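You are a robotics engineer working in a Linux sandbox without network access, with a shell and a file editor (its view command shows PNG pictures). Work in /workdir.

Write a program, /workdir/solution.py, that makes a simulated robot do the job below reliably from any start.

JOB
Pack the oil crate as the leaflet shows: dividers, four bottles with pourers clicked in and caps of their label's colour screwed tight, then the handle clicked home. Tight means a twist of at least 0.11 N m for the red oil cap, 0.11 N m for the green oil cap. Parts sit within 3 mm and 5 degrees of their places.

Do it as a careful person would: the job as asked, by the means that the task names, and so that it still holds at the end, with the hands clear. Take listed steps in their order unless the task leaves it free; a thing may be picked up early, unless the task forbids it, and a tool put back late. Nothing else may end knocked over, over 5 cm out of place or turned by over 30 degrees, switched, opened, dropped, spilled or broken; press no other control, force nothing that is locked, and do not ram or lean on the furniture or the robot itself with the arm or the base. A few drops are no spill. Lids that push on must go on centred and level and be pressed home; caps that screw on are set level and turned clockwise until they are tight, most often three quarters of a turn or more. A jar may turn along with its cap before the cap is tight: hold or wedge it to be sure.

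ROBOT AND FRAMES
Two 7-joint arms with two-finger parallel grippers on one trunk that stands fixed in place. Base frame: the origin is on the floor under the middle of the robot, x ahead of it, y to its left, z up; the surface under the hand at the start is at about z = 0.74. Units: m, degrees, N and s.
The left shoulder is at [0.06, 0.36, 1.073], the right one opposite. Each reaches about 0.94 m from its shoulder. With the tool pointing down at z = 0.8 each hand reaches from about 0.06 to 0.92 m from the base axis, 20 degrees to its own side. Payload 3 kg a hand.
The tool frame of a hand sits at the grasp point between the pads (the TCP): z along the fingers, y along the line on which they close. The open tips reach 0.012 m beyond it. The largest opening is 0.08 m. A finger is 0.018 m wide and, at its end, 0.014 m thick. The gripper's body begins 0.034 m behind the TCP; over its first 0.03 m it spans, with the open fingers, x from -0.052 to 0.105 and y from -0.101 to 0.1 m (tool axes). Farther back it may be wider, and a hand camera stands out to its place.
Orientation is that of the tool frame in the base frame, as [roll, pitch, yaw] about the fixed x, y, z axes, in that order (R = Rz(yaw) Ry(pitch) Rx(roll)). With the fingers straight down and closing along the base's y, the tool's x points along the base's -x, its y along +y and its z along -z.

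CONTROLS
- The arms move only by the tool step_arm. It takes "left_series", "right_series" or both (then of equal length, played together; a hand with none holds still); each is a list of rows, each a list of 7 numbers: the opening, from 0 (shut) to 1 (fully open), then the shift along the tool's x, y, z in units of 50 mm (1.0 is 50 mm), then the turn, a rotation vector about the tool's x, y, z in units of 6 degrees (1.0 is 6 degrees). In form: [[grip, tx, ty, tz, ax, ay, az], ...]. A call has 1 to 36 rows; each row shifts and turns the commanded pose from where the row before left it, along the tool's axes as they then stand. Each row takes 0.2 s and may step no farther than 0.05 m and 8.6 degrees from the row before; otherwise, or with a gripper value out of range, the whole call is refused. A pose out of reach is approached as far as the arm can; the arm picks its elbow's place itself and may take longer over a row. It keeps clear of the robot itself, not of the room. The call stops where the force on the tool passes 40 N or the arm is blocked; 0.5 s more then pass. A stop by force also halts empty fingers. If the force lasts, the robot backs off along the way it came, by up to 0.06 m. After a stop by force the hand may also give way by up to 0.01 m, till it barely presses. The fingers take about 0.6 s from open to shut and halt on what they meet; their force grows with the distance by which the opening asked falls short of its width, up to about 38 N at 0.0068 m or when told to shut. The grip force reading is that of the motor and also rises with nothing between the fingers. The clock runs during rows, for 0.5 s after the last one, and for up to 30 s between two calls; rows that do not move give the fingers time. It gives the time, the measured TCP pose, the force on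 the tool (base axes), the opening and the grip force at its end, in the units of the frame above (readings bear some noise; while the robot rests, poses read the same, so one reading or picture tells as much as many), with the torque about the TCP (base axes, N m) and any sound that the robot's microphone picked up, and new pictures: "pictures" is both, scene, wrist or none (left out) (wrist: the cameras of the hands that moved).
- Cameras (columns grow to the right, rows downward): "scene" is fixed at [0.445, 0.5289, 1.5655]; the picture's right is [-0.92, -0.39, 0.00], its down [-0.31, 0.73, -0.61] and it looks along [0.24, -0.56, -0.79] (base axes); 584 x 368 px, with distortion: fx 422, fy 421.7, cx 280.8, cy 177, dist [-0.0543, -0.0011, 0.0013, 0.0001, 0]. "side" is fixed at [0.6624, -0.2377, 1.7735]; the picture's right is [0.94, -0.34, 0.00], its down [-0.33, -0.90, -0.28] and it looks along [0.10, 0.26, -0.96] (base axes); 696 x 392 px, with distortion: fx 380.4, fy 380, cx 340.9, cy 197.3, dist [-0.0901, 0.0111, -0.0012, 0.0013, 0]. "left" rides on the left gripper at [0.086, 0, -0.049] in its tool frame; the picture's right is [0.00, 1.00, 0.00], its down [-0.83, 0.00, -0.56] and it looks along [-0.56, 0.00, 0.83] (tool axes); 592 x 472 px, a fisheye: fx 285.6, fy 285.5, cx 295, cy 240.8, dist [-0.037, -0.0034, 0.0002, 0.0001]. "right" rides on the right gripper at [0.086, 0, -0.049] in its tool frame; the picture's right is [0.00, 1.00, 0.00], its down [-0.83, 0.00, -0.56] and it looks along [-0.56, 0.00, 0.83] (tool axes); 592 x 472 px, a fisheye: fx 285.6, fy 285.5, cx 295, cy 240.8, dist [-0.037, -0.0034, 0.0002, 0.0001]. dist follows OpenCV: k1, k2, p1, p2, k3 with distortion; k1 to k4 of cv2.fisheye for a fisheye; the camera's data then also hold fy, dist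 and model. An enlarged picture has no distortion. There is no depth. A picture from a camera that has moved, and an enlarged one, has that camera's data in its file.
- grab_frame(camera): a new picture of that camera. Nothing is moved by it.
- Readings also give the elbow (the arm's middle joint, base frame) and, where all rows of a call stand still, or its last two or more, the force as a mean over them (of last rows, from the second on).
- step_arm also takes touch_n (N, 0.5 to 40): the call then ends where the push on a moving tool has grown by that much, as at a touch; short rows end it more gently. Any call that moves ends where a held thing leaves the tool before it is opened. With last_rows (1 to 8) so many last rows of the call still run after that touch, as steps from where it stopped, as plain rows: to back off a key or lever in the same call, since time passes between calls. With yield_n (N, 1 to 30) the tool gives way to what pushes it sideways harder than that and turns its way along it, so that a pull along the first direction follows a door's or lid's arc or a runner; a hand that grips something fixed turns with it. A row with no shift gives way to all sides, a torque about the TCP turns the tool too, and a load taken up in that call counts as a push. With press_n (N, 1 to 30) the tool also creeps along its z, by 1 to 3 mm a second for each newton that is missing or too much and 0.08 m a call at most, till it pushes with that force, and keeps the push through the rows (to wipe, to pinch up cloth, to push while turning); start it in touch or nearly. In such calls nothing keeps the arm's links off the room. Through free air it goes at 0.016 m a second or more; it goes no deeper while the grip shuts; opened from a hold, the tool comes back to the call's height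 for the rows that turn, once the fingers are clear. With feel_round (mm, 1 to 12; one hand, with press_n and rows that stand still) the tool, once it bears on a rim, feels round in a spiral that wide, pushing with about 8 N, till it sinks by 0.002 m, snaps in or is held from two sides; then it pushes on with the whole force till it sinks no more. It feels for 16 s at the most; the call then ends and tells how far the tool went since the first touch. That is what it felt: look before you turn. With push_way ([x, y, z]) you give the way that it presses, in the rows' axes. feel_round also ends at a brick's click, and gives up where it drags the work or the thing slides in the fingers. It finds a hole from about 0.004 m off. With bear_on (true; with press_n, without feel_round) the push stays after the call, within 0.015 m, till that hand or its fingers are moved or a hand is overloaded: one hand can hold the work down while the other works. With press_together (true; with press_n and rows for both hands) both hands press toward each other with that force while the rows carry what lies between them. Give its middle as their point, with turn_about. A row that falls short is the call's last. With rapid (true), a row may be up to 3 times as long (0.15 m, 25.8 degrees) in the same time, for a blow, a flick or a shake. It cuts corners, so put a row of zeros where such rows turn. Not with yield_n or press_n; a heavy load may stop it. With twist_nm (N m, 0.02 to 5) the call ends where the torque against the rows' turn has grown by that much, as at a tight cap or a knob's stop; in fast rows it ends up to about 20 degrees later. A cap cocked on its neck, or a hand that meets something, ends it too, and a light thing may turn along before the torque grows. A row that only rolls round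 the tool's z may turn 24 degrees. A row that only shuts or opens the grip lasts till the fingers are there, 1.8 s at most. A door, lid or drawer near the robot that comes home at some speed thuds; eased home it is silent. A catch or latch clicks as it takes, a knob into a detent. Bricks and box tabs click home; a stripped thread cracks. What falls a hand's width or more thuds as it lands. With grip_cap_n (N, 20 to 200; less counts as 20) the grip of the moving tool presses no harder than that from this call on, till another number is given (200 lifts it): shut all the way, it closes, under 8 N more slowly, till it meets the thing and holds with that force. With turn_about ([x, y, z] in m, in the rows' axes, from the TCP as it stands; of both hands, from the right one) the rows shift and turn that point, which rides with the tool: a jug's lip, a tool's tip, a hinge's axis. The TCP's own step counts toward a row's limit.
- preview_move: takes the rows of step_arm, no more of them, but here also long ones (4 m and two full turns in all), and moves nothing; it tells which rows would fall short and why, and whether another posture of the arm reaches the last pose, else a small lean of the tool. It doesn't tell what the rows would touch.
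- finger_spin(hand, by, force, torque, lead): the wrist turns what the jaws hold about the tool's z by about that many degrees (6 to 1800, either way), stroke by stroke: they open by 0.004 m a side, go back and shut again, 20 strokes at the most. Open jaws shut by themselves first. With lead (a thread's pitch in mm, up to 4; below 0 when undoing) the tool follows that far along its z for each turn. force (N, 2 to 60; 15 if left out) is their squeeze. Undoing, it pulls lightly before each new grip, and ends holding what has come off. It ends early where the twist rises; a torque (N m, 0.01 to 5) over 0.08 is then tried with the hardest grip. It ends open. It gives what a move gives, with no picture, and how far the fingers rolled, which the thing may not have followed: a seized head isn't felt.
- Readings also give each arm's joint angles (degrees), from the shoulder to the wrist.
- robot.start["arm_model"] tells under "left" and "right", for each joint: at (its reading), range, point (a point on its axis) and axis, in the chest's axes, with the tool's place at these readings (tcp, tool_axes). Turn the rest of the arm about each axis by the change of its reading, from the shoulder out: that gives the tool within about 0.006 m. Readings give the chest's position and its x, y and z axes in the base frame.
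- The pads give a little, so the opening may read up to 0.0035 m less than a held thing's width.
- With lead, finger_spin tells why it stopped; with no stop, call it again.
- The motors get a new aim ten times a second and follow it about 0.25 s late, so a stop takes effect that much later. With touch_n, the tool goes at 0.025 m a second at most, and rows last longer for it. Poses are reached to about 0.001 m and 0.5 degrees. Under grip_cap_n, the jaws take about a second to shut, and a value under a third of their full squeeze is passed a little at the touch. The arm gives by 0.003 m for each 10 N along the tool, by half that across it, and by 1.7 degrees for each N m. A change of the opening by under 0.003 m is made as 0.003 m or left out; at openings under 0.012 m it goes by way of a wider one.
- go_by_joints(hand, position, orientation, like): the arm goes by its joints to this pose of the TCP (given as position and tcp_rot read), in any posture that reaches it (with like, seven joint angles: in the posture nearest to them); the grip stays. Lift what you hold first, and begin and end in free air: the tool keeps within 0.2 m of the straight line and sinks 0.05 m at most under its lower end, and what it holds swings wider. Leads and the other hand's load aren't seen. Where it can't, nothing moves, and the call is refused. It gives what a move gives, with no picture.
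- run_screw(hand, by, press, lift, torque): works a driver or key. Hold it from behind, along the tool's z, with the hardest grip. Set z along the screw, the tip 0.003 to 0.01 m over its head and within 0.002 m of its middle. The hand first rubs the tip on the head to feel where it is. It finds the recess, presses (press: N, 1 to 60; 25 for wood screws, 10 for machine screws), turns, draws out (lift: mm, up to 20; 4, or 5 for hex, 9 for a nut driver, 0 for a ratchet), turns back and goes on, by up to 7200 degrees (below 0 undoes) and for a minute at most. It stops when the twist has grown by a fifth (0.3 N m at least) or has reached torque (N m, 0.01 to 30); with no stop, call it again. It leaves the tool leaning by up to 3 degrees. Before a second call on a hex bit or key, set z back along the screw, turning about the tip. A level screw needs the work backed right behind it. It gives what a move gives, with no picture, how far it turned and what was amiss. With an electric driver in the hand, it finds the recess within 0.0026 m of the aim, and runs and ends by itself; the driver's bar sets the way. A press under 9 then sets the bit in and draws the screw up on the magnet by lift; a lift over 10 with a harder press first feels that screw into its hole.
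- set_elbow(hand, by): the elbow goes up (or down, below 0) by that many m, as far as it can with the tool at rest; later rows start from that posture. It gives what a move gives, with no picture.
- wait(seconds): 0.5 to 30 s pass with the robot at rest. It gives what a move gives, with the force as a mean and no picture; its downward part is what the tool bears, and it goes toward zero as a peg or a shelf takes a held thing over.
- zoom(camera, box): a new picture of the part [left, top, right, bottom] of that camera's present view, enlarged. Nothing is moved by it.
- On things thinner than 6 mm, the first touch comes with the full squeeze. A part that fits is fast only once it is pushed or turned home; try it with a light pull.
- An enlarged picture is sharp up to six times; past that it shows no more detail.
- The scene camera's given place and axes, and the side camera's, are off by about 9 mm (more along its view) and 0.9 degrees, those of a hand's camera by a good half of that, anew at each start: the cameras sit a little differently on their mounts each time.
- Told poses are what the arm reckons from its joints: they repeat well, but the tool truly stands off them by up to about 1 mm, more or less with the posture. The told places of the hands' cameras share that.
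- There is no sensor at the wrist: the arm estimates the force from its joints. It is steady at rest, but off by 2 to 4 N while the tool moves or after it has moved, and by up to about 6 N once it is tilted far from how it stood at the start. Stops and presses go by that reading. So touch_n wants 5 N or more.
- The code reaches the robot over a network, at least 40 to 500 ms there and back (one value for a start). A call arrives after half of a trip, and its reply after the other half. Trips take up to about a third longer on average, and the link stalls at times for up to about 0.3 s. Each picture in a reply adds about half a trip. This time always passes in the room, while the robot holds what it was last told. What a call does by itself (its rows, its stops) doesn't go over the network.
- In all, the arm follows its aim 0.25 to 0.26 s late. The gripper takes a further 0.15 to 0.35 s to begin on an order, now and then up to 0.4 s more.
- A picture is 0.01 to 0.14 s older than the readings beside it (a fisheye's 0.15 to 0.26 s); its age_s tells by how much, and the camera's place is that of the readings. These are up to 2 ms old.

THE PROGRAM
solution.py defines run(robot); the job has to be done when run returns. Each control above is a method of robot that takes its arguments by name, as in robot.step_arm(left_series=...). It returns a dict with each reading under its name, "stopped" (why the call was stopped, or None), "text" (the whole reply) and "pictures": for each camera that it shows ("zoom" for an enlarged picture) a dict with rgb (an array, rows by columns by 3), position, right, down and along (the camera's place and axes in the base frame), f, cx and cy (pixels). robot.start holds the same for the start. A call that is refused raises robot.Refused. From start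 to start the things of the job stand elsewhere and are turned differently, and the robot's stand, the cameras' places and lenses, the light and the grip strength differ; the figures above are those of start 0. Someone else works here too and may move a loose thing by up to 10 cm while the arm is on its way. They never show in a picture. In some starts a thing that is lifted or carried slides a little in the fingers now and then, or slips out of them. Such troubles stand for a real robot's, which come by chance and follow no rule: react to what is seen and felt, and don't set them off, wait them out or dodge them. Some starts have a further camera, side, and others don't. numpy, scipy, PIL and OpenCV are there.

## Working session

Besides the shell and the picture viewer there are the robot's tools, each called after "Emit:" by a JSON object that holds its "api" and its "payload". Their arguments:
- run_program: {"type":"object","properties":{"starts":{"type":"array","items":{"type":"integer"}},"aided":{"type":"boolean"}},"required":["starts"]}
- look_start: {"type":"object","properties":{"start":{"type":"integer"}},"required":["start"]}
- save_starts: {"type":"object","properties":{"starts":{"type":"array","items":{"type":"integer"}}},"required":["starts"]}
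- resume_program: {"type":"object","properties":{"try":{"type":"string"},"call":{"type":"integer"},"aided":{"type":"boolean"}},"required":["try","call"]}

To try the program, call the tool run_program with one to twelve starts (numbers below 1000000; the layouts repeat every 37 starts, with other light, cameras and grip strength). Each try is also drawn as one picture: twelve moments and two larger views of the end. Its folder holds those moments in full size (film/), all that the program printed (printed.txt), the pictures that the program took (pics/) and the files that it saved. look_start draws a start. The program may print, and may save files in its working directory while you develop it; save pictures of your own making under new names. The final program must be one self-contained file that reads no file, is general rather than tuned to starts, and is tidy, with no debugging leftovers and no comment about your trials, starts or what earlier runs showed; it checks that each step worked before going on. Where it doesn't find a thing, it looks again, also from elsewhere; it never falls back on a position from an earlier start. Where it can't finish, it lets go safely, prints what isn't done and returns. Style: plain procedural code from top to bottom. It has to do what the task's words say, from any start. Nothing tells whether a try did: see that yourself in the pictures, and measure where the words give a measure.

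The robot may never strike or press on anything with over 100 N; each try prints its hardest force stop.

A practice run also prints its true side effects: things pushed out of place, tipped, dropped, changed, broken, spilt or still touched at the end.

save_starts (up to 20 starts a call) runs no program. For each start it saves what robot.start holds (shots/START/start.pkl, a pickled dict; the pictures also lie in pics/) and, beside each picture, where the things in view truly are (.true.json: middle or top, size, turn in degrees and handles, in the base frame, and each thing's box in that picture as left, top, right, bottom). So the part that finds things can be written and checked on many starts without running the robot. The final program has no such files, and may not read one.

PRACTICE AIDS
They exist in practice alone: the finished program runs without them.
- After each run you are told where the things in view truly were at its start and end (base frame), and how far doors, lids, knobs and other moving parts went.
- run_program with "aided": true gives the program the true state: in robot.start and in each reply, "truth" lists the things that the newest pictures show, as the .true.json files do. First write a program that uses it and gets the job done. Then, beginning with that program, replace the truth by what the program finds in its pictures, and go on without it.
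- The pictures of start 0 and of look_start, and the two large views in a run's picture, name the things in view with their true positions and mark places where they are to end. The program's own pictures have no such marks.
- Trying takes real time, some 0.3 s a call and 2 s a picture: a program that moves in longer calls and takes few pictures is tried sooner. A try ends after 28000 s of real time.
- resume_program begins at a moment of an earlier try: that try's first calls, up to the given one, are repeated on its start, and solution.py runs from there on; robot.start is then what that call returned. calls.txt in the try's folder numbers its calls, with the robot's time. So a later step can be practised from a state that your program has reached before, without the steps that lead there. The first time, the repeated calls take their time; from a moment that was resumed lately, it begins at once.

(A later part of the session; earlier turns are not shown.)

```bash
cd /workdir; cat src/f_arm.py src/g_plan.py
```

```text
# ---------------------------------------------------------------- moving the arms

HOME = {"left": (0.45, 0.45, 1.08), "right": (0.45, -0.45, 1.08)}
USUAL_POSTURE = [0, -25, 0, 144, 0, 62, 0]
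SIDE = {"left": 1, "right": -1}
OTHER = {"left": "right", "right": "left"}
FINGERS_DOWN = frame(turn=(0, 180, 0))
FULL_OPENING = 0.08


class Trouble(Exception):
    """A step went wrong; a fresh look at the table may show how to go on."""


def tool_of(hand):
    pose = frame(world.reading[hand + "_position"])
    pose[:3, :3] = Rotation.from_euler("xyz", world.reading[hand + "_tcp_rot"], degrees=True).as_matrix()
    return pose


def width_of(hand):
    return world.reading[hand + "_gripper_width"]


def held_by(hand):
    return next((thing for thing in world.things if thing.holder == hand), None)


def call(control, **arguments):
    """Uses one of the robot's controls, keeps its readings, and notices when a held thing is gone."""
    reply = getattr(world.robot, control)(**arguments)
    world.reading.update(reply)
    for hand in HANDS:
        moved = hand + "_series" in arguments or arguments.get("hand") == hand
        if moved and (reply["stopped"] or "press_n" in arguments or control != "step_arm"):
            world.aim[hand] = tool_of(hand)
    for hand in HANDS:
        thing = held_by(hand)
        if thing:
            relocate(thing, tool_of(hand) @ thing.grip)
            if width_of(hand) < 0.5 * world.held_width[hand]:
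                thing.holder = None
                if thing is not world.crate:
                    forget(thing)
                raise Trouble(f"the {thing.kind} slipped out of the {hand} hand")
    return reply


def tool_pose(place, yaw, lean=(0, 0, 0)):
    """At yaw 0 the fingers close along y with the camera toward the robot; lean is a level rotation vector."""
    return frame(place, lean) @ upright(0, 0, 0, yaw) @ FINGERS_DOWN


def middle_yaw(hand, place):
    """The yaw at which the wrist's last joint is in the middle of its range."""
    return bearing(place - SHOULDER[hand]) - 45 * SIDE[hand]


def angles_of(hand, pose):
    lean, middle = turn_between(-UP, pose[:3, 2]), middle_yaw(hand, pose[:3, 3])
    return middle + wrap(yaw_of(frame(turn=-lean) @ pose @ FINGERS_DOWN) - middle), lean


def spare_reach(hand, pose):
    """How much farther from the shoulder the wrist could be."""
    along = pose[:3, 2]
    flange = pose[:3, 3] - 0.207 * along - SHOULDER[hand]
    return 0.719 - np.hypot(flange @ along, np.linalg.norm(np.cross(flange, along)) - 0.088)


def steps_between(hand, start, goal, stride):
    (yaw, lean), (last_yaw, last_lean) = angles_of(hand, start), angles_of(hand, goal)
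    way = goal[:3, 3] - start[:3, 3]
    count = int(max(np.linalg.norm(way) / stride, (abs(last_yaw - yaw) + np.linalg.norm(last_lean - lean)) / 8)) + 1
    return [tool_pose(start[:3, 3] + part * way, yaw + part * (last_yaw - yaw), lean + part * (last_lean - lean))
            for part in np.arange(1, count + 1) / count]


def still(hand, count):
    return [[world.opening[hand] / FULL_OPENING, 0, 0, 0, 0, 0, 0]] * count


def turning(hand, step, count):
    """Rows that each roll the tool by so many degrees, clockwise as it looks along its fingers."""
    return [[world.opening[hand] / FULL_OPENING, 0, 0, 0, 0, 0, step / 6]] * count


def rows_along(hand, poses):
    steps = [inverse(last) @ pose for last, pose in zip([world.aim[hand]] + poses, poses)]
    return [[float(value) for value in (world.opening[hand] / FULL_OPENING, *step[:3, 3] / 0.05, *turn_of(step) / 6)] for step in steps]


def poses_through(hand, goals, stride):
    """Steps that lead from the present aim through the poses, with a pause at each corner."""
    poses = []
    for goal in goals:
        poses += poses[-1:] + steps_between(hand, poses[-1] if poses else world.aim[hand], goal, stride)
    return poses


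def rows_through(hand, goals, stride=0.04):
    return rows_along(hand, poses_through(hand, goals, stride))


def play(series, pictures="none", **options):
    """Plays rows for one hand or both; returns the last reply."""
    count = max(map(len, series.values()))
    for first in range(0, count, 36):
        parts = {hand: (rows + still(hand, count))[:count][first:first + 36] for hand, rows in series.items()}
        for hand, rows in parts.items():
            for row in np.array(rows):
                world.aim[hand] = world.aim[hand] @ frame(0.05 * row[1:4], 6 * row[4:])
        reply = call("step_arm", **{hand + "_series": rows for hand, rows in parts.items()}, **options,
                     pictures=pictures if first + 36 >= count else "none")
        if reply["stopped"] and not options:
            raise Trouble(f"the arm was stopped: {reply['stopped']}")
        if reply["stopped"]:
            break
    return reply


def is_at(hand, goal, place_within, turn_within):
    miss = inverse(tool_of(hand)) @ goal
    return abs(miss[:3, 3]).max() < place_within and abs(turn_of(miss)).max() < turn_within


def move(hand, *goals, stride=0.04, pictures="none"):
    """Moves through the poses and makes sure that the last one is reached.

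    Rows are relative, so the aim kept here is drawn halfway toward the reading each time, lest it drift.
    """
    for _ in range(3):
        reply = play({hand: rows_through(hand, goals, stride) + still(hand, 2 * (pictures != "none"))}, pictures)
        if not goals or is_at(hand, goals[-1], 0.0025, 1.2):
            drift = inverse(world.aim[hand]) @ tool_of(hand)
            world.aim[hand] = world.aim[hand] @ frame(drift[:3, 3] / 2, turn_of(drift) / 2)
            return reply
        world.aim[hand], goals = tool_of(hand), goals[-1:]
    raise Trouble(f"the {hand} arm doesn't reach its aim")


def move_exactly(hand, goal):
    for _ in range(4):
        move(hand, goal)
        if is_at(hand, goal, 0.0006, 0.35):
            break


def can_reach(hand, *goals):
    poses = poses_through(hand, goals, 0.04)
    rows = rows_along(hand, poses[::-(len(poses) // 36 + 1)][::-1])
    return "short" not in world.robot.preview_move(**{hand + "_series": rows})["text"]


def feel(hand, by, force):
    """Moves slowly till something is touched; tells whether it was."""
    return bool(play({hand: rows_through(hand, [shifted(world.aim[hand], by)], 0.004)}, touch_n=force)["stopped"])


def lift(hand, height):
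    play({hand: rows_through(hand, [shifted(world.aim[hand], height * UP)], 0.02)})


def is_held_up(hand):
    return tool_of(hand)[2, 3] - world.aim[hand][2, 3] > 0.0016


def wiggle(hand):
    """Slides the tool round in a small level spiral and back to its middle."""
    spiral = [shifted(world.aim[hand], 0.000125 * k * heading(40 * k)) for k in (*range(4, 25), 12, 0)]
    play({hand: rows_along(hand, spiral)})


def set_opening(hand, opening):
    world.opening[hand] = min(opening, FULL_OPENING)
    play({hand: still(hand, 1)})


def view_from(hand, picture):
    return make_view(hand, picture, world.reading[hand + "_position"], width_of(hand))


def look(hand, *goals):
    """Moves through the poses, if any, and takes a picture at rest."""
    return view_from(hand, move(hand, *goals, pictures="wrist")["pictures"][hand])


def enlarge(view, points):
    """A new, enlarged picture of these points from where the view was taken."""
    spots, size = project(view, points), vec(*view.image.shape[1::-1])
    half = np.clip(np.ptp(spots, axis=0).max() / 2 + 12, 140, 200)
    middle = np.clip((spots.min(0) + spots.max(0)) / 2, half, size - half)
    box = [int(value) for value in (*(middle - half), *(middle + half))]
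    return view_from(view.hand, call("zoom", camera=view.hand, box=box)["pictures"]["zoom"])


# ---------------------------------------------------------------- choosing grips and ways

# For each family: how wide it is between the pads, and how much wider the fingers open around it.
GRIP_WIDTH = {"crate": 0.0088, "divider": 0.005, "bottle": 0.026, "pourer": 0.013, "cap": 0.032, "handle": 0.013}
GRIP_PLAY = {"crate": 0.016, "divider": 0.018, "bottle": 0.016, "pourer": 0.014, "cap": 0.016, "handle": 0.016}
RELEASE_PLAY = 0.008

# Where along its axis a toppled thing is held, and how wide it is there.
TOPPLED_GRIP = {"pourer": (0.0105, 0.0225), "cap": (0.015, 0.032)}

STEEPEST_LEAN = 55
FINGERTIP = 0.012


def hand_boxes(opening):
    """Low and high corners of the boxes that make up the half of a hand on its +y side."""
    half = opening / 2
    return np.array([[(-0.0095, half, -0.008), (0.0095, half + 0.0145, FINGERTIP)],
                     [(-0.012, half + 0.004, -0.034), (0.012, half + 0.026, -0.008)],
                     [(-0.026, 0, -0.105), (0.026, 0.103, -0.034)],
                     [(-0.053, 0, -0.09), (0.106, 0.017, -0.034)],
                     [(-0.05, 0, -0.2), (0.05, 0.105, -0.105)]])


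def hand_points(opening, step):
    half = np.vstack([grid(*[np.linspace(a, b, int((b - a) / step) + 2) for a, b in box.T]) for box in hand_boxes(opening)])
    return np.vstack([half, half * (1, -1, 1)])


HAND_CORNERS = hand_points(0.04, 1)


def obstacles(*ignored):
    """Points of all that stands around, and the thing to which each belongs."""
    things = [thing for thing in world.things if not (thing.holder or thing in ignored or thing.seat and world.crate.holder)]
    clouds = [world.fixtures] + [cloud_of(thing) for thing in things]
    return np.vstack(clouds), np.repeat(np.array([None] + things), [len(cloud) for cloud in clouds])


def is_toppled(thing):
    """Tells of a small part whether it lies; one hand can stand it up."""
    return is_round(thing) and tilt_of(thing.pose) > 20


def has_fallen(thing):
    """Tells of a big part whether it lies; it takes both hands to bring it upright."""
    return not is_round(thing) and slant_of(thing.pose) > 20


def can_park(thing):
    return thing is not None and not thing.seat and family(thing) in ("bottle", "pourer", "cap")


def gaps_to_hand(local, opening):
    """Distances from the hand of points that are given in the tool's axes."""
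    boxes, local = hand_boxes(opening)[:, :, None], np.c_[local[:, 0], abs(local[:, 1]), local[:, 2]]
    return np.linalg.norm(np.maximum(boxes[:, 0] - local, local - boxes[:, 1]).clip(0), axis=2).min(0)


def off_middle(hand, tool):
    return abs(angles_of(hand, tool)[0] - middle_yaw(hand, tool[:3, 3]))


def rate(hand, tool, opening, around):
    """The cost of a tool pose, and the loose things that would have to make way for it."""
    spare, twist = spare_reach(hand, tool), off_middle(hand, tool)
    if spare < 0.004 or twist > 150 or SIDE[hand] * tool[1, 3] < -0.25 or tilt_of(tool) < 180 - STEEPEST_LEAN:
        return np.inf, set()
    corners = apply(tool, HAND_CORNERS)
    if (corners[:, 2] - level_at(corners)).min() < 0.0005:
        return np.inf, set()
    points, owners = around
    local = apply(inverse(tool), points)
    near = (abs(local[:, :2]).max(1) < 0.13) & (local[:, 2] < 0.03)
    gaps = gaps_to_hand(local[near], opening)
    blockers = set(filter(can_park, set(owners[near][gaps < 0.004])))
    gap = gaps[[owner not in blockers for owner in owners[near]] if blockers else ...].min(initial=1)
    if gap < 0.001:
        return np.inf, set()
    cost = ramp(gap, 0.016, 0.004) + 6 * ramp(gap, 0.004, 0.001) + ramp(spare, 0.02, 0.004) + 0.4 * (twist / 150) ** 2
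    return cost + 3 * len(blockers), blockers


def way_to_hold(hold, width, cost=0.0, lean=np.eye(4), rest=np.eye(4), slack=0.003):
    """The tool's pose in a thing's axes; the thing may have to follow a lean of the tool, and may be put down at a slant."""
    return SimpleNamespace(hold=hold, width=width, cost=cost, lean=lean, rest=rest, slack=slack)


def toppled_holds(thing):
    """Holds from the side of the thing's top, each with the least slant at which it can then be put down."""
    (height, width), tilt = TOPPLED_GRIP[family(thing)], tilt_of(thing.pose)
    upward = thing.pose[2, :3]
    spins = [bearing(-upward)] if tilt < 170 else range(0, 360, 30)
    slants = sorted(turn[1] + more for turn, _, _ in RESTS[thing.kind] for more in range(0, 32, 2))
    rests = [resting(thing.kind, (0, slant, 0)) for slant in slants if slant < tilt - 20]
    ways = []
    for spin, pitch, yaw, beyond in grid(spins, span(54, 3), (0, 180), (0, 0.003, 0.006)):
        hold = frame((0, 0, height), (0, pitch - tilt, 0)) @ tool_pose((0, 0, beyond), yaw)
        rest = next((rest for rest in rests if apply(rest @ hold, HAND_CORNERS)[:, 2].min() > 0.002), None)
        if rest is not None:
            spun = upright(0, 0, 0, spin)
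            steepest = max(abs(pitch), abs(pitch - tilt + tilt_of(rest)))
            ways.append(way_to_hold(spun @ hold, width, 0.15 * tilt_of(rest) + 0.02 * steepest + 50 * beyond, rest=rest @ inverse(spun)))
    return ways


def pinches(thing):
    """Holds across the width of a big part that lies, which leave its top free for the other hand."""
    if family(thing) == "divider":
        sites = [(frame((along, 0, 0.028), (side, 0, 0)), 0.056) for side, along in grid((90, -90), (-0.046, 0.046))]
        beyonds, pitches, rolls = (0.006, 0.0105, 0.012), span(15, 15), span(18, 3)
    elif family(thing) == "bottle":
        sites = [(upright(0, 0, 0.05 + along, side) @ frame(turn=(0, 90, 0)), 0.058 if side % 90 else 0.046)
                 for side, along in grid(range(0, 360, 45), span(0.03, 0.015))]
        beyonds, pitches, rolls = (0, 0.006, 0.012), span(45, 15), [0]
    else:
        sites = [(frame((leg, 0, 0.08 + along), (side, 0, 0)) @ upright(0, 0, 0, 90), 0.0055)
                 for leg, side, along in grid((-0.06325, 0.06325), (90, -90), span(0.03, 0.015))]
        beyonds, pitches, rolls = (0, 0.005, 0.009), span(15, 15), [0]
    ways = []
    for (site, width), beyond, pitch, roll in product(sites, beyonds, pitches, rolls):
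        turned = site @ frame(turn=(roll, pitch, 0))
        if abs((thing.pose @ turned)[2, 1]) < (0.08 if roll else 0.4) and tilt_of(thing.pose @ turned) < STEEPEST_LEAN:
            sunk, across = width * np.sin(np.radians(abs(roll))) / 2, width * np.cos(np.radians(roll))
            cost = 150 * beyond + 0.04 * abs(pitch) + 0.1 * abs(roll)
            ways += [way_to_hold(turned @ tool_pose((0, 0, beyond - sunk), yaw), across, cost, slack=0.25 * width + 0.002) for yaw in (0, 180)]
    return ways


def divider_holds(thing):
    """Holds on the upper edge; a standing divider has play in its stand and follows a slight roll of the tool."""
    fallen, ways = has_fallen(thing), []
    edges, rolls = ((0, 180), [0]) if fallen else ([180 * (tilt_of(thing.pose) > 90)], span(14, 2))
    for edge, along, yaw, roll in grid(edges, (0, -0.016, 0.016, -0.028, 0.028), (0, 180), rolls):
        hold = frame((0, 0, 0.028), (edge, 0, 0)) @ tool_pose((along, 0, 0.019), yaw)
        lean = frame((0, 0, 0.041), (roll, 0, 0)) @ frame((0, 0, -0.041))
        if fallen or abs((thing.pose @ hold @ lean)[2, 1]) < np.sin(np.radians(7)):
            ways.append(way_to_hold(hold, GRIP_WIDTH["divider"], 60 * abs(along) + 0.3 * abs(roll), lean))
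    return ways


def holds(thing):
    width = GRIP_WIDTH[family(thing)]
    if is_toppled(thing):
        return toppled_holds(thing)
    if family(thing) == "crate":
        return [way_to_hold(upright(0, 0, 0, side) @ tool_pose((0.0556, along, 0.058), yaw), width)
                for side, along, yaw in grid(range(0, 360, 90), (-0.027, 0.027), (90, -90))]
    if family(thing) == "divider":
        return divider_holds(thing)
    if family(thing) == "handle":
        return [way_to_hold(tool_pose((0, 0, 0.15), yaw, (roll, 0, 0)), width, 0.15 * abs(roll)) for yaw, roll in grid((0, 180), span(24, 3))]
    height = {"bottle": 0.121, "pourer": 0.0265, "cap": 0.027}[family(thing)]
    return [way_to_hold(tool_pose((0, 0, height + 0.00012 * abs(pitch)), yaw) @ frame(turn=(0, pitch, 0)), width, 0.6 * abs(pitch))
            for yaw, pitch in grid(range(0, 360, 15), span(14, 7))]


def failures_near(hand, pick):
    """The cost of trying again what went wrong before."""
    return 3 * sum(hand == other and apart(pick, failed) < 0.02 and np.linalg.norm(turn_of(inverse(pick) @ failed)) < 25
                   for other, failed in world.failed_picks)


def reachable(hand, thing, ways):
    """Those of the ways that are open to this hand where the thing rests, cheapest first."""
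    around, options = obstacles(thing), []
    for way in sorted(ways, key=lambda way: way.cost):
        if options and way.cost > min(option.cost for option in options) + 4:
            break
        pick = thing.pose @ way.hold @ way.lean
        cost, blockers = rate(hand, pick, way.width + GRIP_PLAY[family(thing)], around)
        cost += failures_near(hand, pick)
        if cost < np.inf:
            options.append(SimpleNamespace(**{**vars(way), "cost": way.cost + cost}, hand=hand, thing=thing, pick=pick,
                                           blockers=blockers, passing=None))
    return sorted(options, key=lambda option: option.cost)


def hands_clear(pinch, way, play):
    """Tells whether both hands can hold one thing in these ways, and whether each can draw back from there."""
    points = hand_points(way.width + play, 0.012)
    between = inverse(pinch.hold) @ way.hold
    apart_by = [frame((0, 0, back)) @ between for back in (0, 0.03, 0.06)] + [between @ frame((0, 0, -back)) for back in (0.03, 0.06)]
    return all(gaps_to_hand(apply(pose, points), pinch.width + play).min() > 0.007 for pose in apart_by)


def meeting_pose(holds_of):
    """The pose at which both hands hold a thing at ease, each leaning in from its own side; or None."""
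    left, right = [holds_of[hand] for hand in HANDS]
    turn = Rotation.align_vectors([-UP, (0, -1, 0)], [left[:3, 2] + right[:3, 2], left[:3, 2] - right[:3, 2]])[0]
    vee = frame(turn=turn.as_rotvec(degrees=True)) @ frame(-(left[:3, 3] + right[:3, 3]) / 2)
    poses = [upright(min(tray[0, 3] for tray in world.trays) - 0.06, 0, 1.02, yaw) @ vee for yaw in sorted(span(40, 20), key=abs)]
    return next((pose for pose in poses if all(off_middle(hand, pose @ hold) < 110 and spare_reach(hand, pose @ hold) > 0.02
                                                and tilt_of(pose @ hold) > 130 for hand, hold in holds_of.items())), None)


def passed_on(hand, thing):
    """The ways in which this hand can get a fallen thing from the other one, which pinches it as it lies."""
    giver, options = OTHER[hand], []
    first_steps = reachable(giver, thing, pinches(thing))[:40]
    for way in [way for way in holds(thing) if way.cost < 2]:
        for pinch in first_steps:
            meeting = meeting_pose({giver: pinch.hold, hand: way.hold})
            if meeting is not None and hands_clear(pinch, way, GRIP_PLAY[family(thing)]):
                options.append(SimpleNamespace(**{**vars(pinch), **vars(way), "hand": hand, "cost": 4 + pinch.cost + way.cost, "passing": pinch},
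                                               meeting=meeting))
                break
    return options


def pick_options(hand, thing):
    """The ways in which this hand can come to hold the thing, cheapest first."""
    options = reachable(hand, thing, holds(thing))[:4 if is_round(thing) else 30]
    return sorted(options + (passed_on(hand, thing) if has_fallen(thing) else []), key=lambda option: option.cost)


def all_pick_options(thing):
    return sorted((option for hand in HANDS for option in pick_options(hand, thing)), key=lambda option: option.cost)


def plan_move(options, targets, ignored=()):
    """The cheapest pick together with a way to put the thing at one of the target poses, or None."""
    best = None
    for option in options:
        hand, around = option.hand, obstacles(option.thing, *ignored)
        for target in targets:
            if best and option.cost >= best.cost:
                break
            put = target @ option.rest @ option.hold
            cost, blockers = rate(hand, put, option.width + RELEASE_PLAY, around)
            cost += option.cost + abs(angles_of(hand, put)[0] - angles_of(hand, option.pick)[0]) / 900
            if cost < (best.cost if best else np.inf):
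                best = SimpleNamespace(**{**vars(option), "cost": cost, "blockers": option.blockers | blockers},
                                       target=target @ option.rest, put=put)
    return best


def turned_alike(pose, step):
    return [pose @ upright(0, 0, 0, yaw) for yaw in range(0, 360, step)]


def within_reach(hand, tool):
    toward = heading(bearing(SHOULDER[hand] - tool[:3, 3]))
    while spare_reach(hand, tool) < 0.004:
        tool = shifted(tool, 0.003 * toward)
    return tool


def route_down(hand, goal):
    """Poses that lead to a goal close by: level till over it, then down."""
    return [shifted(goal, max(0, world.aim[hand][2, 3] - goal[2, 3]) * UP), goal]


def skyline(points, spread):
    """A function that tells how far given points lie below the highest of these points within the spread."""
    origin = vec(AREA[0][0] - 0.3, AREA[1][0] - 0.3)
    heights = np.full((260, 400), TRAY, np.float32)

    def cells(places):
        return tuple(np.clip(((places[:, :2] - origin) / 0.005).astype(int), 0, np.array(heights.shape) - 1).T)

    np.maximum.at(heights, cells(points), points[:, 2])
    heights = cv2.dilate(heights, cv2.getStructuringElement(cv2.MORPH_ELLIPSE, (2 * round(spread / 0.005) + 1,) * 2))
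    return lambda places: heights[cells(places)] - places[:, 2]


def route(hand, goal):
    """Poses that lead to the goal: up, across above all that stands between, and down."""
    start, held, depth_of = world.aim[hand], held_by(hand), skyline(obstacles()[0], 0.02)
    body = hand_points(max(width_of(hand), world.opening[hand]), 0.015)
    if held:
        body = np.vstack([body, apply(held.grip, SHAPES[held.kind].cloud) + 0.012 * UP])
    top = max(start[2, 3], goal[2, 3])
    for pose in [start] + steps_between(hand, start, goal, 0.015):
        top = max(top, pose[2, 3] + 0.015 + depth_of(apply(pose, body)).max())
    return [within_reach(hand, shifted(pose, (top - pose[2, 3]) * UP)) for pose in (start, goal) if top > pose[2, 3] + 0.001] + [goal]


def lying_flat(thing):
    """The pose of a fallen part once it has sunk flat on the table."""
    sides = [thing.pose[:3, :3] @ heading(side) for side in range(90, 450, 90 if family(thing) == "bottle" else 180)]
    middle = middle_of(thing)
    pose = frame(middle, turn_between(max(sides, key=lambda side: side[2]), UP)) @ shifted(thing.pose, -middle)
    return shifted(pose, (TABLE - apply(pose, SHAPES[thing.kind].cloud)[:, 2].min()) * UP)


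def slides(thing):
    """Straight ways along which a fallen part can slide to where it can be pinched, each with its cost and blockers."""
    points, owners = around = obstacles(thing)
    loose = np.array([can_park(owner) for owner in owners])
    depth_of, cloud, flat = skyline(points[~loose], 0.005), cloud_of(thing), Thing(thing.kind, lying_flat(thing))
    level_pinches = [pinch for pinch in pinches(flat) if tilt_of(flat.pose @ pinch.hold) > 179]
    for direction, length in grid(range(0, 360, 20), np.arange(0.02, 0.17, 0.02)):
        way = length * heading(direction)
        swept = [cloud + part * way for part in np.linspace(0, 1, 12)]
        snags = [(depth_of(places) > 0.006).sum() for places in swept]
        end = Thing(thing.kind, shifted(flat.pose, way + (level_at(middle_of(flat) + way) - TABLE) * UP))
        if room_at(cloud_of(end)).min() < 0.003 or depth_of(cloud_of(end)).max() > 0.006:
            continue
        cost, blockers = min((rate(hand, end.pose @ pinch.hold, pinch.width + GRIP_PLAY[family(thing)], around)
                              for hand in HANDS for pinch in level_pinches), key=lambda rating: rating[0])
        met = set(owners[loose][cKDTree(np.vstack(swept)[:, :2]).query(points[loose, :2])[0] < 0.01])
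        cost += 15 * length + 3 * len(met - blockers) + 100 * (max(snags) - snags[0]) / len(cloud)
        if cost < np.inf:
            yield SimpleNamespace(cost=cost, blockers=blockers | met, way=way, end=end, swept=np.vstack(swept))


def plan_slide(thing):
    """The cheapest way to slide a fallen part to open ground under shut fingers, or None."""
    around, best, middle = obstacles(thing), None, middle_of(thing)
    spots = middle + 0.6 * (cloud_of(thing)[::len(cloud_of(thing)) // 16] - middle)
    spots[:, 2] += skyline(cloud_of(thing), 0.01)(spots) + FINGERTIP
    for slide in sorted(slides(thing), key=lambda slide: slide.cost)[:6]:
        for hand, spot, yaw in product(HANDS, spots, range(0, 360, 30)):
            last = vec(*(spot + slide.way)[:2], cloud_of(slide.end)[:, 2].max() + FINGERTIP)
            tools = [tool_pose(place, yaw) for place in np.linspace(spot, last, 4)]
            cost, blockers = slide.cost + 30 * np.linalg.norm((spot - middle)[:2]) + failures_near(hand, tools[0]), slide.blockers
            for tool in tools:
                if cost < (best.cost if best else np.inf):
                    more, in_the_way = rate(hand, tool, 0, around)
                    cost, blockers = cost + more - 3 * len(in_the_way & blockers), blockers | in_the_way
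            if cost < (best.cost if best else np.inf):
                best = SimpleNamespace(**{**vars(slide), "cost": cost, "blockers": blockers}, hand=hand, thing=thing, width=0,
                                       pick=tools[0], put=tools[-1], passing=None)
    return best
```

```bash
cd /workdir; cat src/h_look.py
```

```text
# ---------------------------------------------------------------- keeping track of things

# Poses of the right hand for looking over the table (x, y, yaw, lean); the left hand mirrors them.
SURVEY = [(0.66, -0.34, -75, (0, 0, 0)), (0.60, -0.32, 0, (0, 15, 0)), (0.80, -0.32, 0, (0, -12, 0)),
          (0.70, -0.28, 80, (15, 0, 0)), (0.76, -0.32, 170, (0, 0, 0))]

# How far a held thing is searched for, and how far it is likely to be, from where it was: shifts and turns in the tool's axes.
# A held divider is seen only edge-on, which tells too little.
GRIP_RANGES = {"bottle": (0, 0, 0.003, 3, 8, 6), "pourer": (0.003, 0, 0.002, 0, 12, 0), "cap": (0.003, 0, 0, 0, 10, 0),
               "handle": (0.006, 0, 0, 8, 5, 0), "pinch": (0.006, 0, 0.003, 8, 10, 0)}
GRIP_SPREADS = {"bottle": (0.001, 0.0003, 0.001, 1, 2, 3), "pourer": (0.001, 0.0003, 0.001, 1, 3, 0),
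                "cap": (0.001, 0.0003, 0.0002, 1, 3, 0), "handle": (0.002, 0.0003, 0.001, 4, 2, 0.5),
                "pinch": (0.003, 0.0005, 0.002, 3, 4, 1)}


def survey(attempt):
    """Pictures of the table from both hands; each further attempt takes them from other places."""
    aside = 0.06 * heading(137 * attempt) * (attempt > 0)
    views = []
    for x, y, yaw, lean in SURVEY:
        goals = {"right": tool_pose(vec(x, y, 1.03) + aside, yaw, lean),
                 "left": tool_pose(vec(x, -0.14 - y, 1.03) + aside, -yaw, vec(*lean) * (-1, 1, 1))}
        series = {hand: rows_through(hand, [within_reach(hand, goals[hand])], 0.045) + still(hand, 2) for hand in HANDS}
        pictures = play(series, "wrist")["pictures"]
        views += [view_from(hand, pictures[hand]) for hand in HANDS]
    return views


def parent_of(seat):
    return seat.below.part if seat.below else world.crate


def seat_pose(seat):
    return parent_of(seat).pose @ seat.pose


def cloud_in(seat):
    return apply(seat_pose(seat), SHAPES[seat.kind].cloud)


def open_seats():
    """The seats of the present step that still need work."""
    seats = [seat for seat in world.seats if not seat.done]
    return [seat for seat in seats if seat.stage == seats[0].stage]


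def relocate(thing, pose):
    """Notes a thing's new pose, and that of all that is packed in it."""
    change = pose @ inverse(thing.pose)
    for other in world.things:
        if other.seat and parent_of(other.seat) is thing:
            relocate(other, change @ other.pose)
    thing.pose = pose


def forget(thing):
    world.things.remove(thing)
    if thing.seat:
        thing.seat.part = None


def put_on_level(thing):
    """Sets the height of a loose thing by the surface on which it rests."""
    points = cloud_of(thing)
    lowest = points[:, 2].min()
    gap = level_at(points[points[:, 2] < lowest + 0.002].mean(0)) - lowest
    if abs(gap) < (0.008 if is_round(thing) else 0.004):
        relocate(thing, shifted(thing.pose, gap * UP))


def locate(thing, views, shift, turn, rise, least=FAIR_FIT):
    """Measures a resting thing anew close to where it was; tells whether it is there."""
    pose, quality = fit_resting(thing, views, shift, turn, rise)
    if quality < CLEAR_FIT[family(thing)] and not thing.seat:
        pose, quality = max((pose, quality + 0.03), fit_resting(thing, views, 2.5 * shift, 2.5 * turn, rise), key=lambda fit: fit[1])
    if quality > least[family(thing)]:
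        relocate(thing, pose)
    return quality > least[family(thing)]


def measure_grip(thing, views, sort=None):
    """Measures how a thing sits in the fingers; tells whether it was seen."""
    ranges, spreads, before = vec(*GRIP_RANGES[sort or family(thing)]), vec(*GRIP_SPREADS[sort or family(thing)]), thing.grip

    def fit_from(slide):
        thing.grip = slide @ before
        grip, quality, count = fit_pose(thing, views, ranges, spreads, np.eye(4))
        return quality * min(1, count / 20), grip

    quality, grip = fit_from(np.eye(4))
    if quality < max(0.56, CLEAR_FIT[family(thing)]):
        ranges[2], spreads[[0, 2]] = 0.003, 0.002
        asides = [0] if ranges[0] else span(0.005, 0.005)
        slides = [frame((aside, 0, sunk), (0, pitch, 0)) for aside, sunk, pitch in grid(asides, 0.005 + span(0.01, 0.005), span(14, 14))]
        quality, grip = max([(quality + 0.1, grip), *map(fit_from, slides)], key=lambda fit: fit[0])
    thing.grip = grip if quality > 0.45 else before
    thing.pose = tool_of(thing.holder) @ thing.grip
    return quality > 0.45


def calibrate(views):
    """Finds out how the hand cameras sit and see, and finds the crate on the way."""
    own = {hand: [view for view in views if view.hand == hand] for hand in HANDS}
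    for hand in HANDS:
        calibrate_on_fingers(hand, own[hand])
        measure_wood(hand, own[hand])
    if find_missing(views, "crate"):
        world.crate = world.things[0]
        for hand in HANDS:
            calibrate_on_crate(hand, own[hand])


def find_crate_again(views, area):
    """Looks for a crate that has been moved, with all that is in it; tells whether it was found."""
    crate, things = world.crate, world.things
    world.things = [thing for thing in things if thing.holder]
    found = find_missing(views, "crate", area)
    world.things = things
    if found:
        turn = wrap(yaw_of(found[0].pose) - yaw_of(crate.pose), 180)
        relocate(crate, upright(*found[0].pose[:3, 3], yaw_of(crate.pose) + turn))
    return bool(found) and locate(crate, nearest_views(crate, views, 4), 0.004, 3, 0.002)


def has_strayed(hand):
    """Tells of an empty arm whether its elbow has wandered far from the usual posture, in which it reads truest."""
    return abs(world.reading[hand + "_joint angles"][2]) > 60 and not held_by(hand)


def send_home(hand):
    move(hand, *route(hand, tool_pose(HOME[hand], 0)))
    if has_strayed(hand):
        with suppress(world.robot.Refused):
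            call("go_by_joints", hand=hand, position=list(HOME[hand]), orientation=[180, 0, 180], like=USUAL_POSTURE)


def make_way_for(hand):
    for either in HANDS:
        if has_strayed(either) or either in world.busy - {hand}:
            send_home(either)
    world.busy = {hand}


def inspect(thing, earlier_views=()):
    """Looks closely, from two sides, at how a thing rests near its place."""
    place = middle_of(thing)
    hand = "left" if place[1] > -0.05 else "right"
    make_way_for(hand)
    world.opening[hand] = FULL_OPENING
    views = []
    for turn in (-50, 50):
        poses = [within_reach(hand, tool_pose(place + rise * UP, middle_yaw(hand, place) + turn)) for rise in np.arange(0.06, 0.25, 0.02)]
        ratings = [rate(hand, pose, FULL_OPENING, obstacles()) for pose in poses]
        pose = next((pose for pose, (cost, blockers) in zip(poses, ratings) if cost < 2 and not blockers), poses[-1])
        views.append(look(hand, *route(hand, pose)))
    forget(thing)
    known, area = len(world.things), around(place, 0.06 + SHAPES[thing.kind].high[2] / 2)
    if is_round(thing):
        find_missing(views, thing.kind, area)
    else:
        views += earlier_views
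        accept([(thing, fit_freely(thing, nearest_views(thing, views, 5))), *fallen_fits(views, thing.kind, area)], GOOD_FIT)
    if len(world.things) == known:
        raise Trouble(f"the {thing.kind} can't be made out")
    put_on_level(world.things[known])


def find_in_seat(seat, views):
    """Looks whether a missing part has dropped into this seat."""
    thing, fits = Thing(seat.kind, None, seat=seat), []
    for height in (0, 0.005, 0.01, 0.015):
        thing.pose = shifted(seat_pose(seat), height * UP)
        fits.append(fit_resting(thing, nearest_views(thing, views, 4), 0.002, 2, 0.003))
    thing.pose, quality = max(fits, key=lambda fit: fit[1])
    if quality > GOOD_FIT[family(thing)]:
        seat.part = thing
        world.things.append(thing)


def tell_dividers_apart(views):
    """Settles which way up the standing dividers are; where their slots hardly show, they are as the open seats want them."""
    dividers = [thing for thing in world.things if thing.kind == "divider" and not thing.seat and slant_of(thing.pose) < 20]
    wanted = {tilt_of(seat.pose) > 90 for seat in world.seats if seat.kind == "divider" and not seat.part}
    fits = []
    for divider in dividers:
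        fits.append([])
        for pose in (divider.pose, turned_in_place("divider", divider.pose, (180, 0, 0))):
            divider.pose = pose
            fits[-1].append(fit_resting(divider, nearest_views(divider, views, 8), 0, 0))

    def merit(choice):
        return sum(quality for _, quality in choice) + 0.05 * len(wanted & {tilt_of(pose) > 90 for pose, _ in choice})

    for divider, (pose, _) in zip(dividers, max(product(*fits), key=merit)):
        divider.pose = pose


def take_stock(views):
    """Brings the list of things up to date; returns the kinds that are still missing."""
    world.trays = find_trays(views, cells_of(AREA)) or world.trays
    if not locate(world.crate, nearest_views(world.crate, views, 4), 0.008, 8, 0.002) and not find_crate_again(views, AREA):
        return ["crate"]
    unsure = []
    for thing in world.things:
        if thing is not world.crate and not (thing.seat and thing.seat.done):
            if not locate(thing, nearest_views(thing, views, 4), 0.008, 8, 0.002, FAIR_FIT if thing.seat else CLEAR_FIT):
                unsure.append(thing)
    for thing in unsure:
        forget(thing)
    for seat in open_seats():
        if not seat.part and missing_count(seat.kind):
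            find_in_seat(seat, views)
    for kind in COUNTS:
        find_missing(views, kind, hints=[thing.pose for thing in unsure if thing.kind == kind])
    tell_dividers_apart(views)
    for thing in world.things:
        if not thing.seat:
            put_on_level(thing)
    return [kind for kind in COUNTS if missing_count(kind)]


def look_over_table():
    for hand in HANDS:
        world.opening[hand] = FULL_OPENING
        lift(hand, max(0, 1.03 - tool_of(hand)[2, 3]))
    for hand in filter(has_strayed, HANDS):
        send_home(hand)
    world.busy = set(HANDS)
    for attempt in range(4):
        views = survey(attempt)
        if not world.crate:
            calibrate(views)
        missing = take_stock(views) if world.crate else ["crate"]
        if not missing:
            break
    else:
        raise Trouble("can't find: " + ", ".join(missing))
    if not world.stands:
        world.stands = [(thing.pose.copy(), *STANDS[thing.kind]) for thing in world.things if thing.kind in STANDS]
    map_table(views)
    for thing in list(world.things):
        if not thing.seat and (is_toppled(thing) or slant_of(thing.pose) > (12 if thing.kind == "divider" else 0.1) and not is_round(thing)):
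            inspect(thing, views)
```

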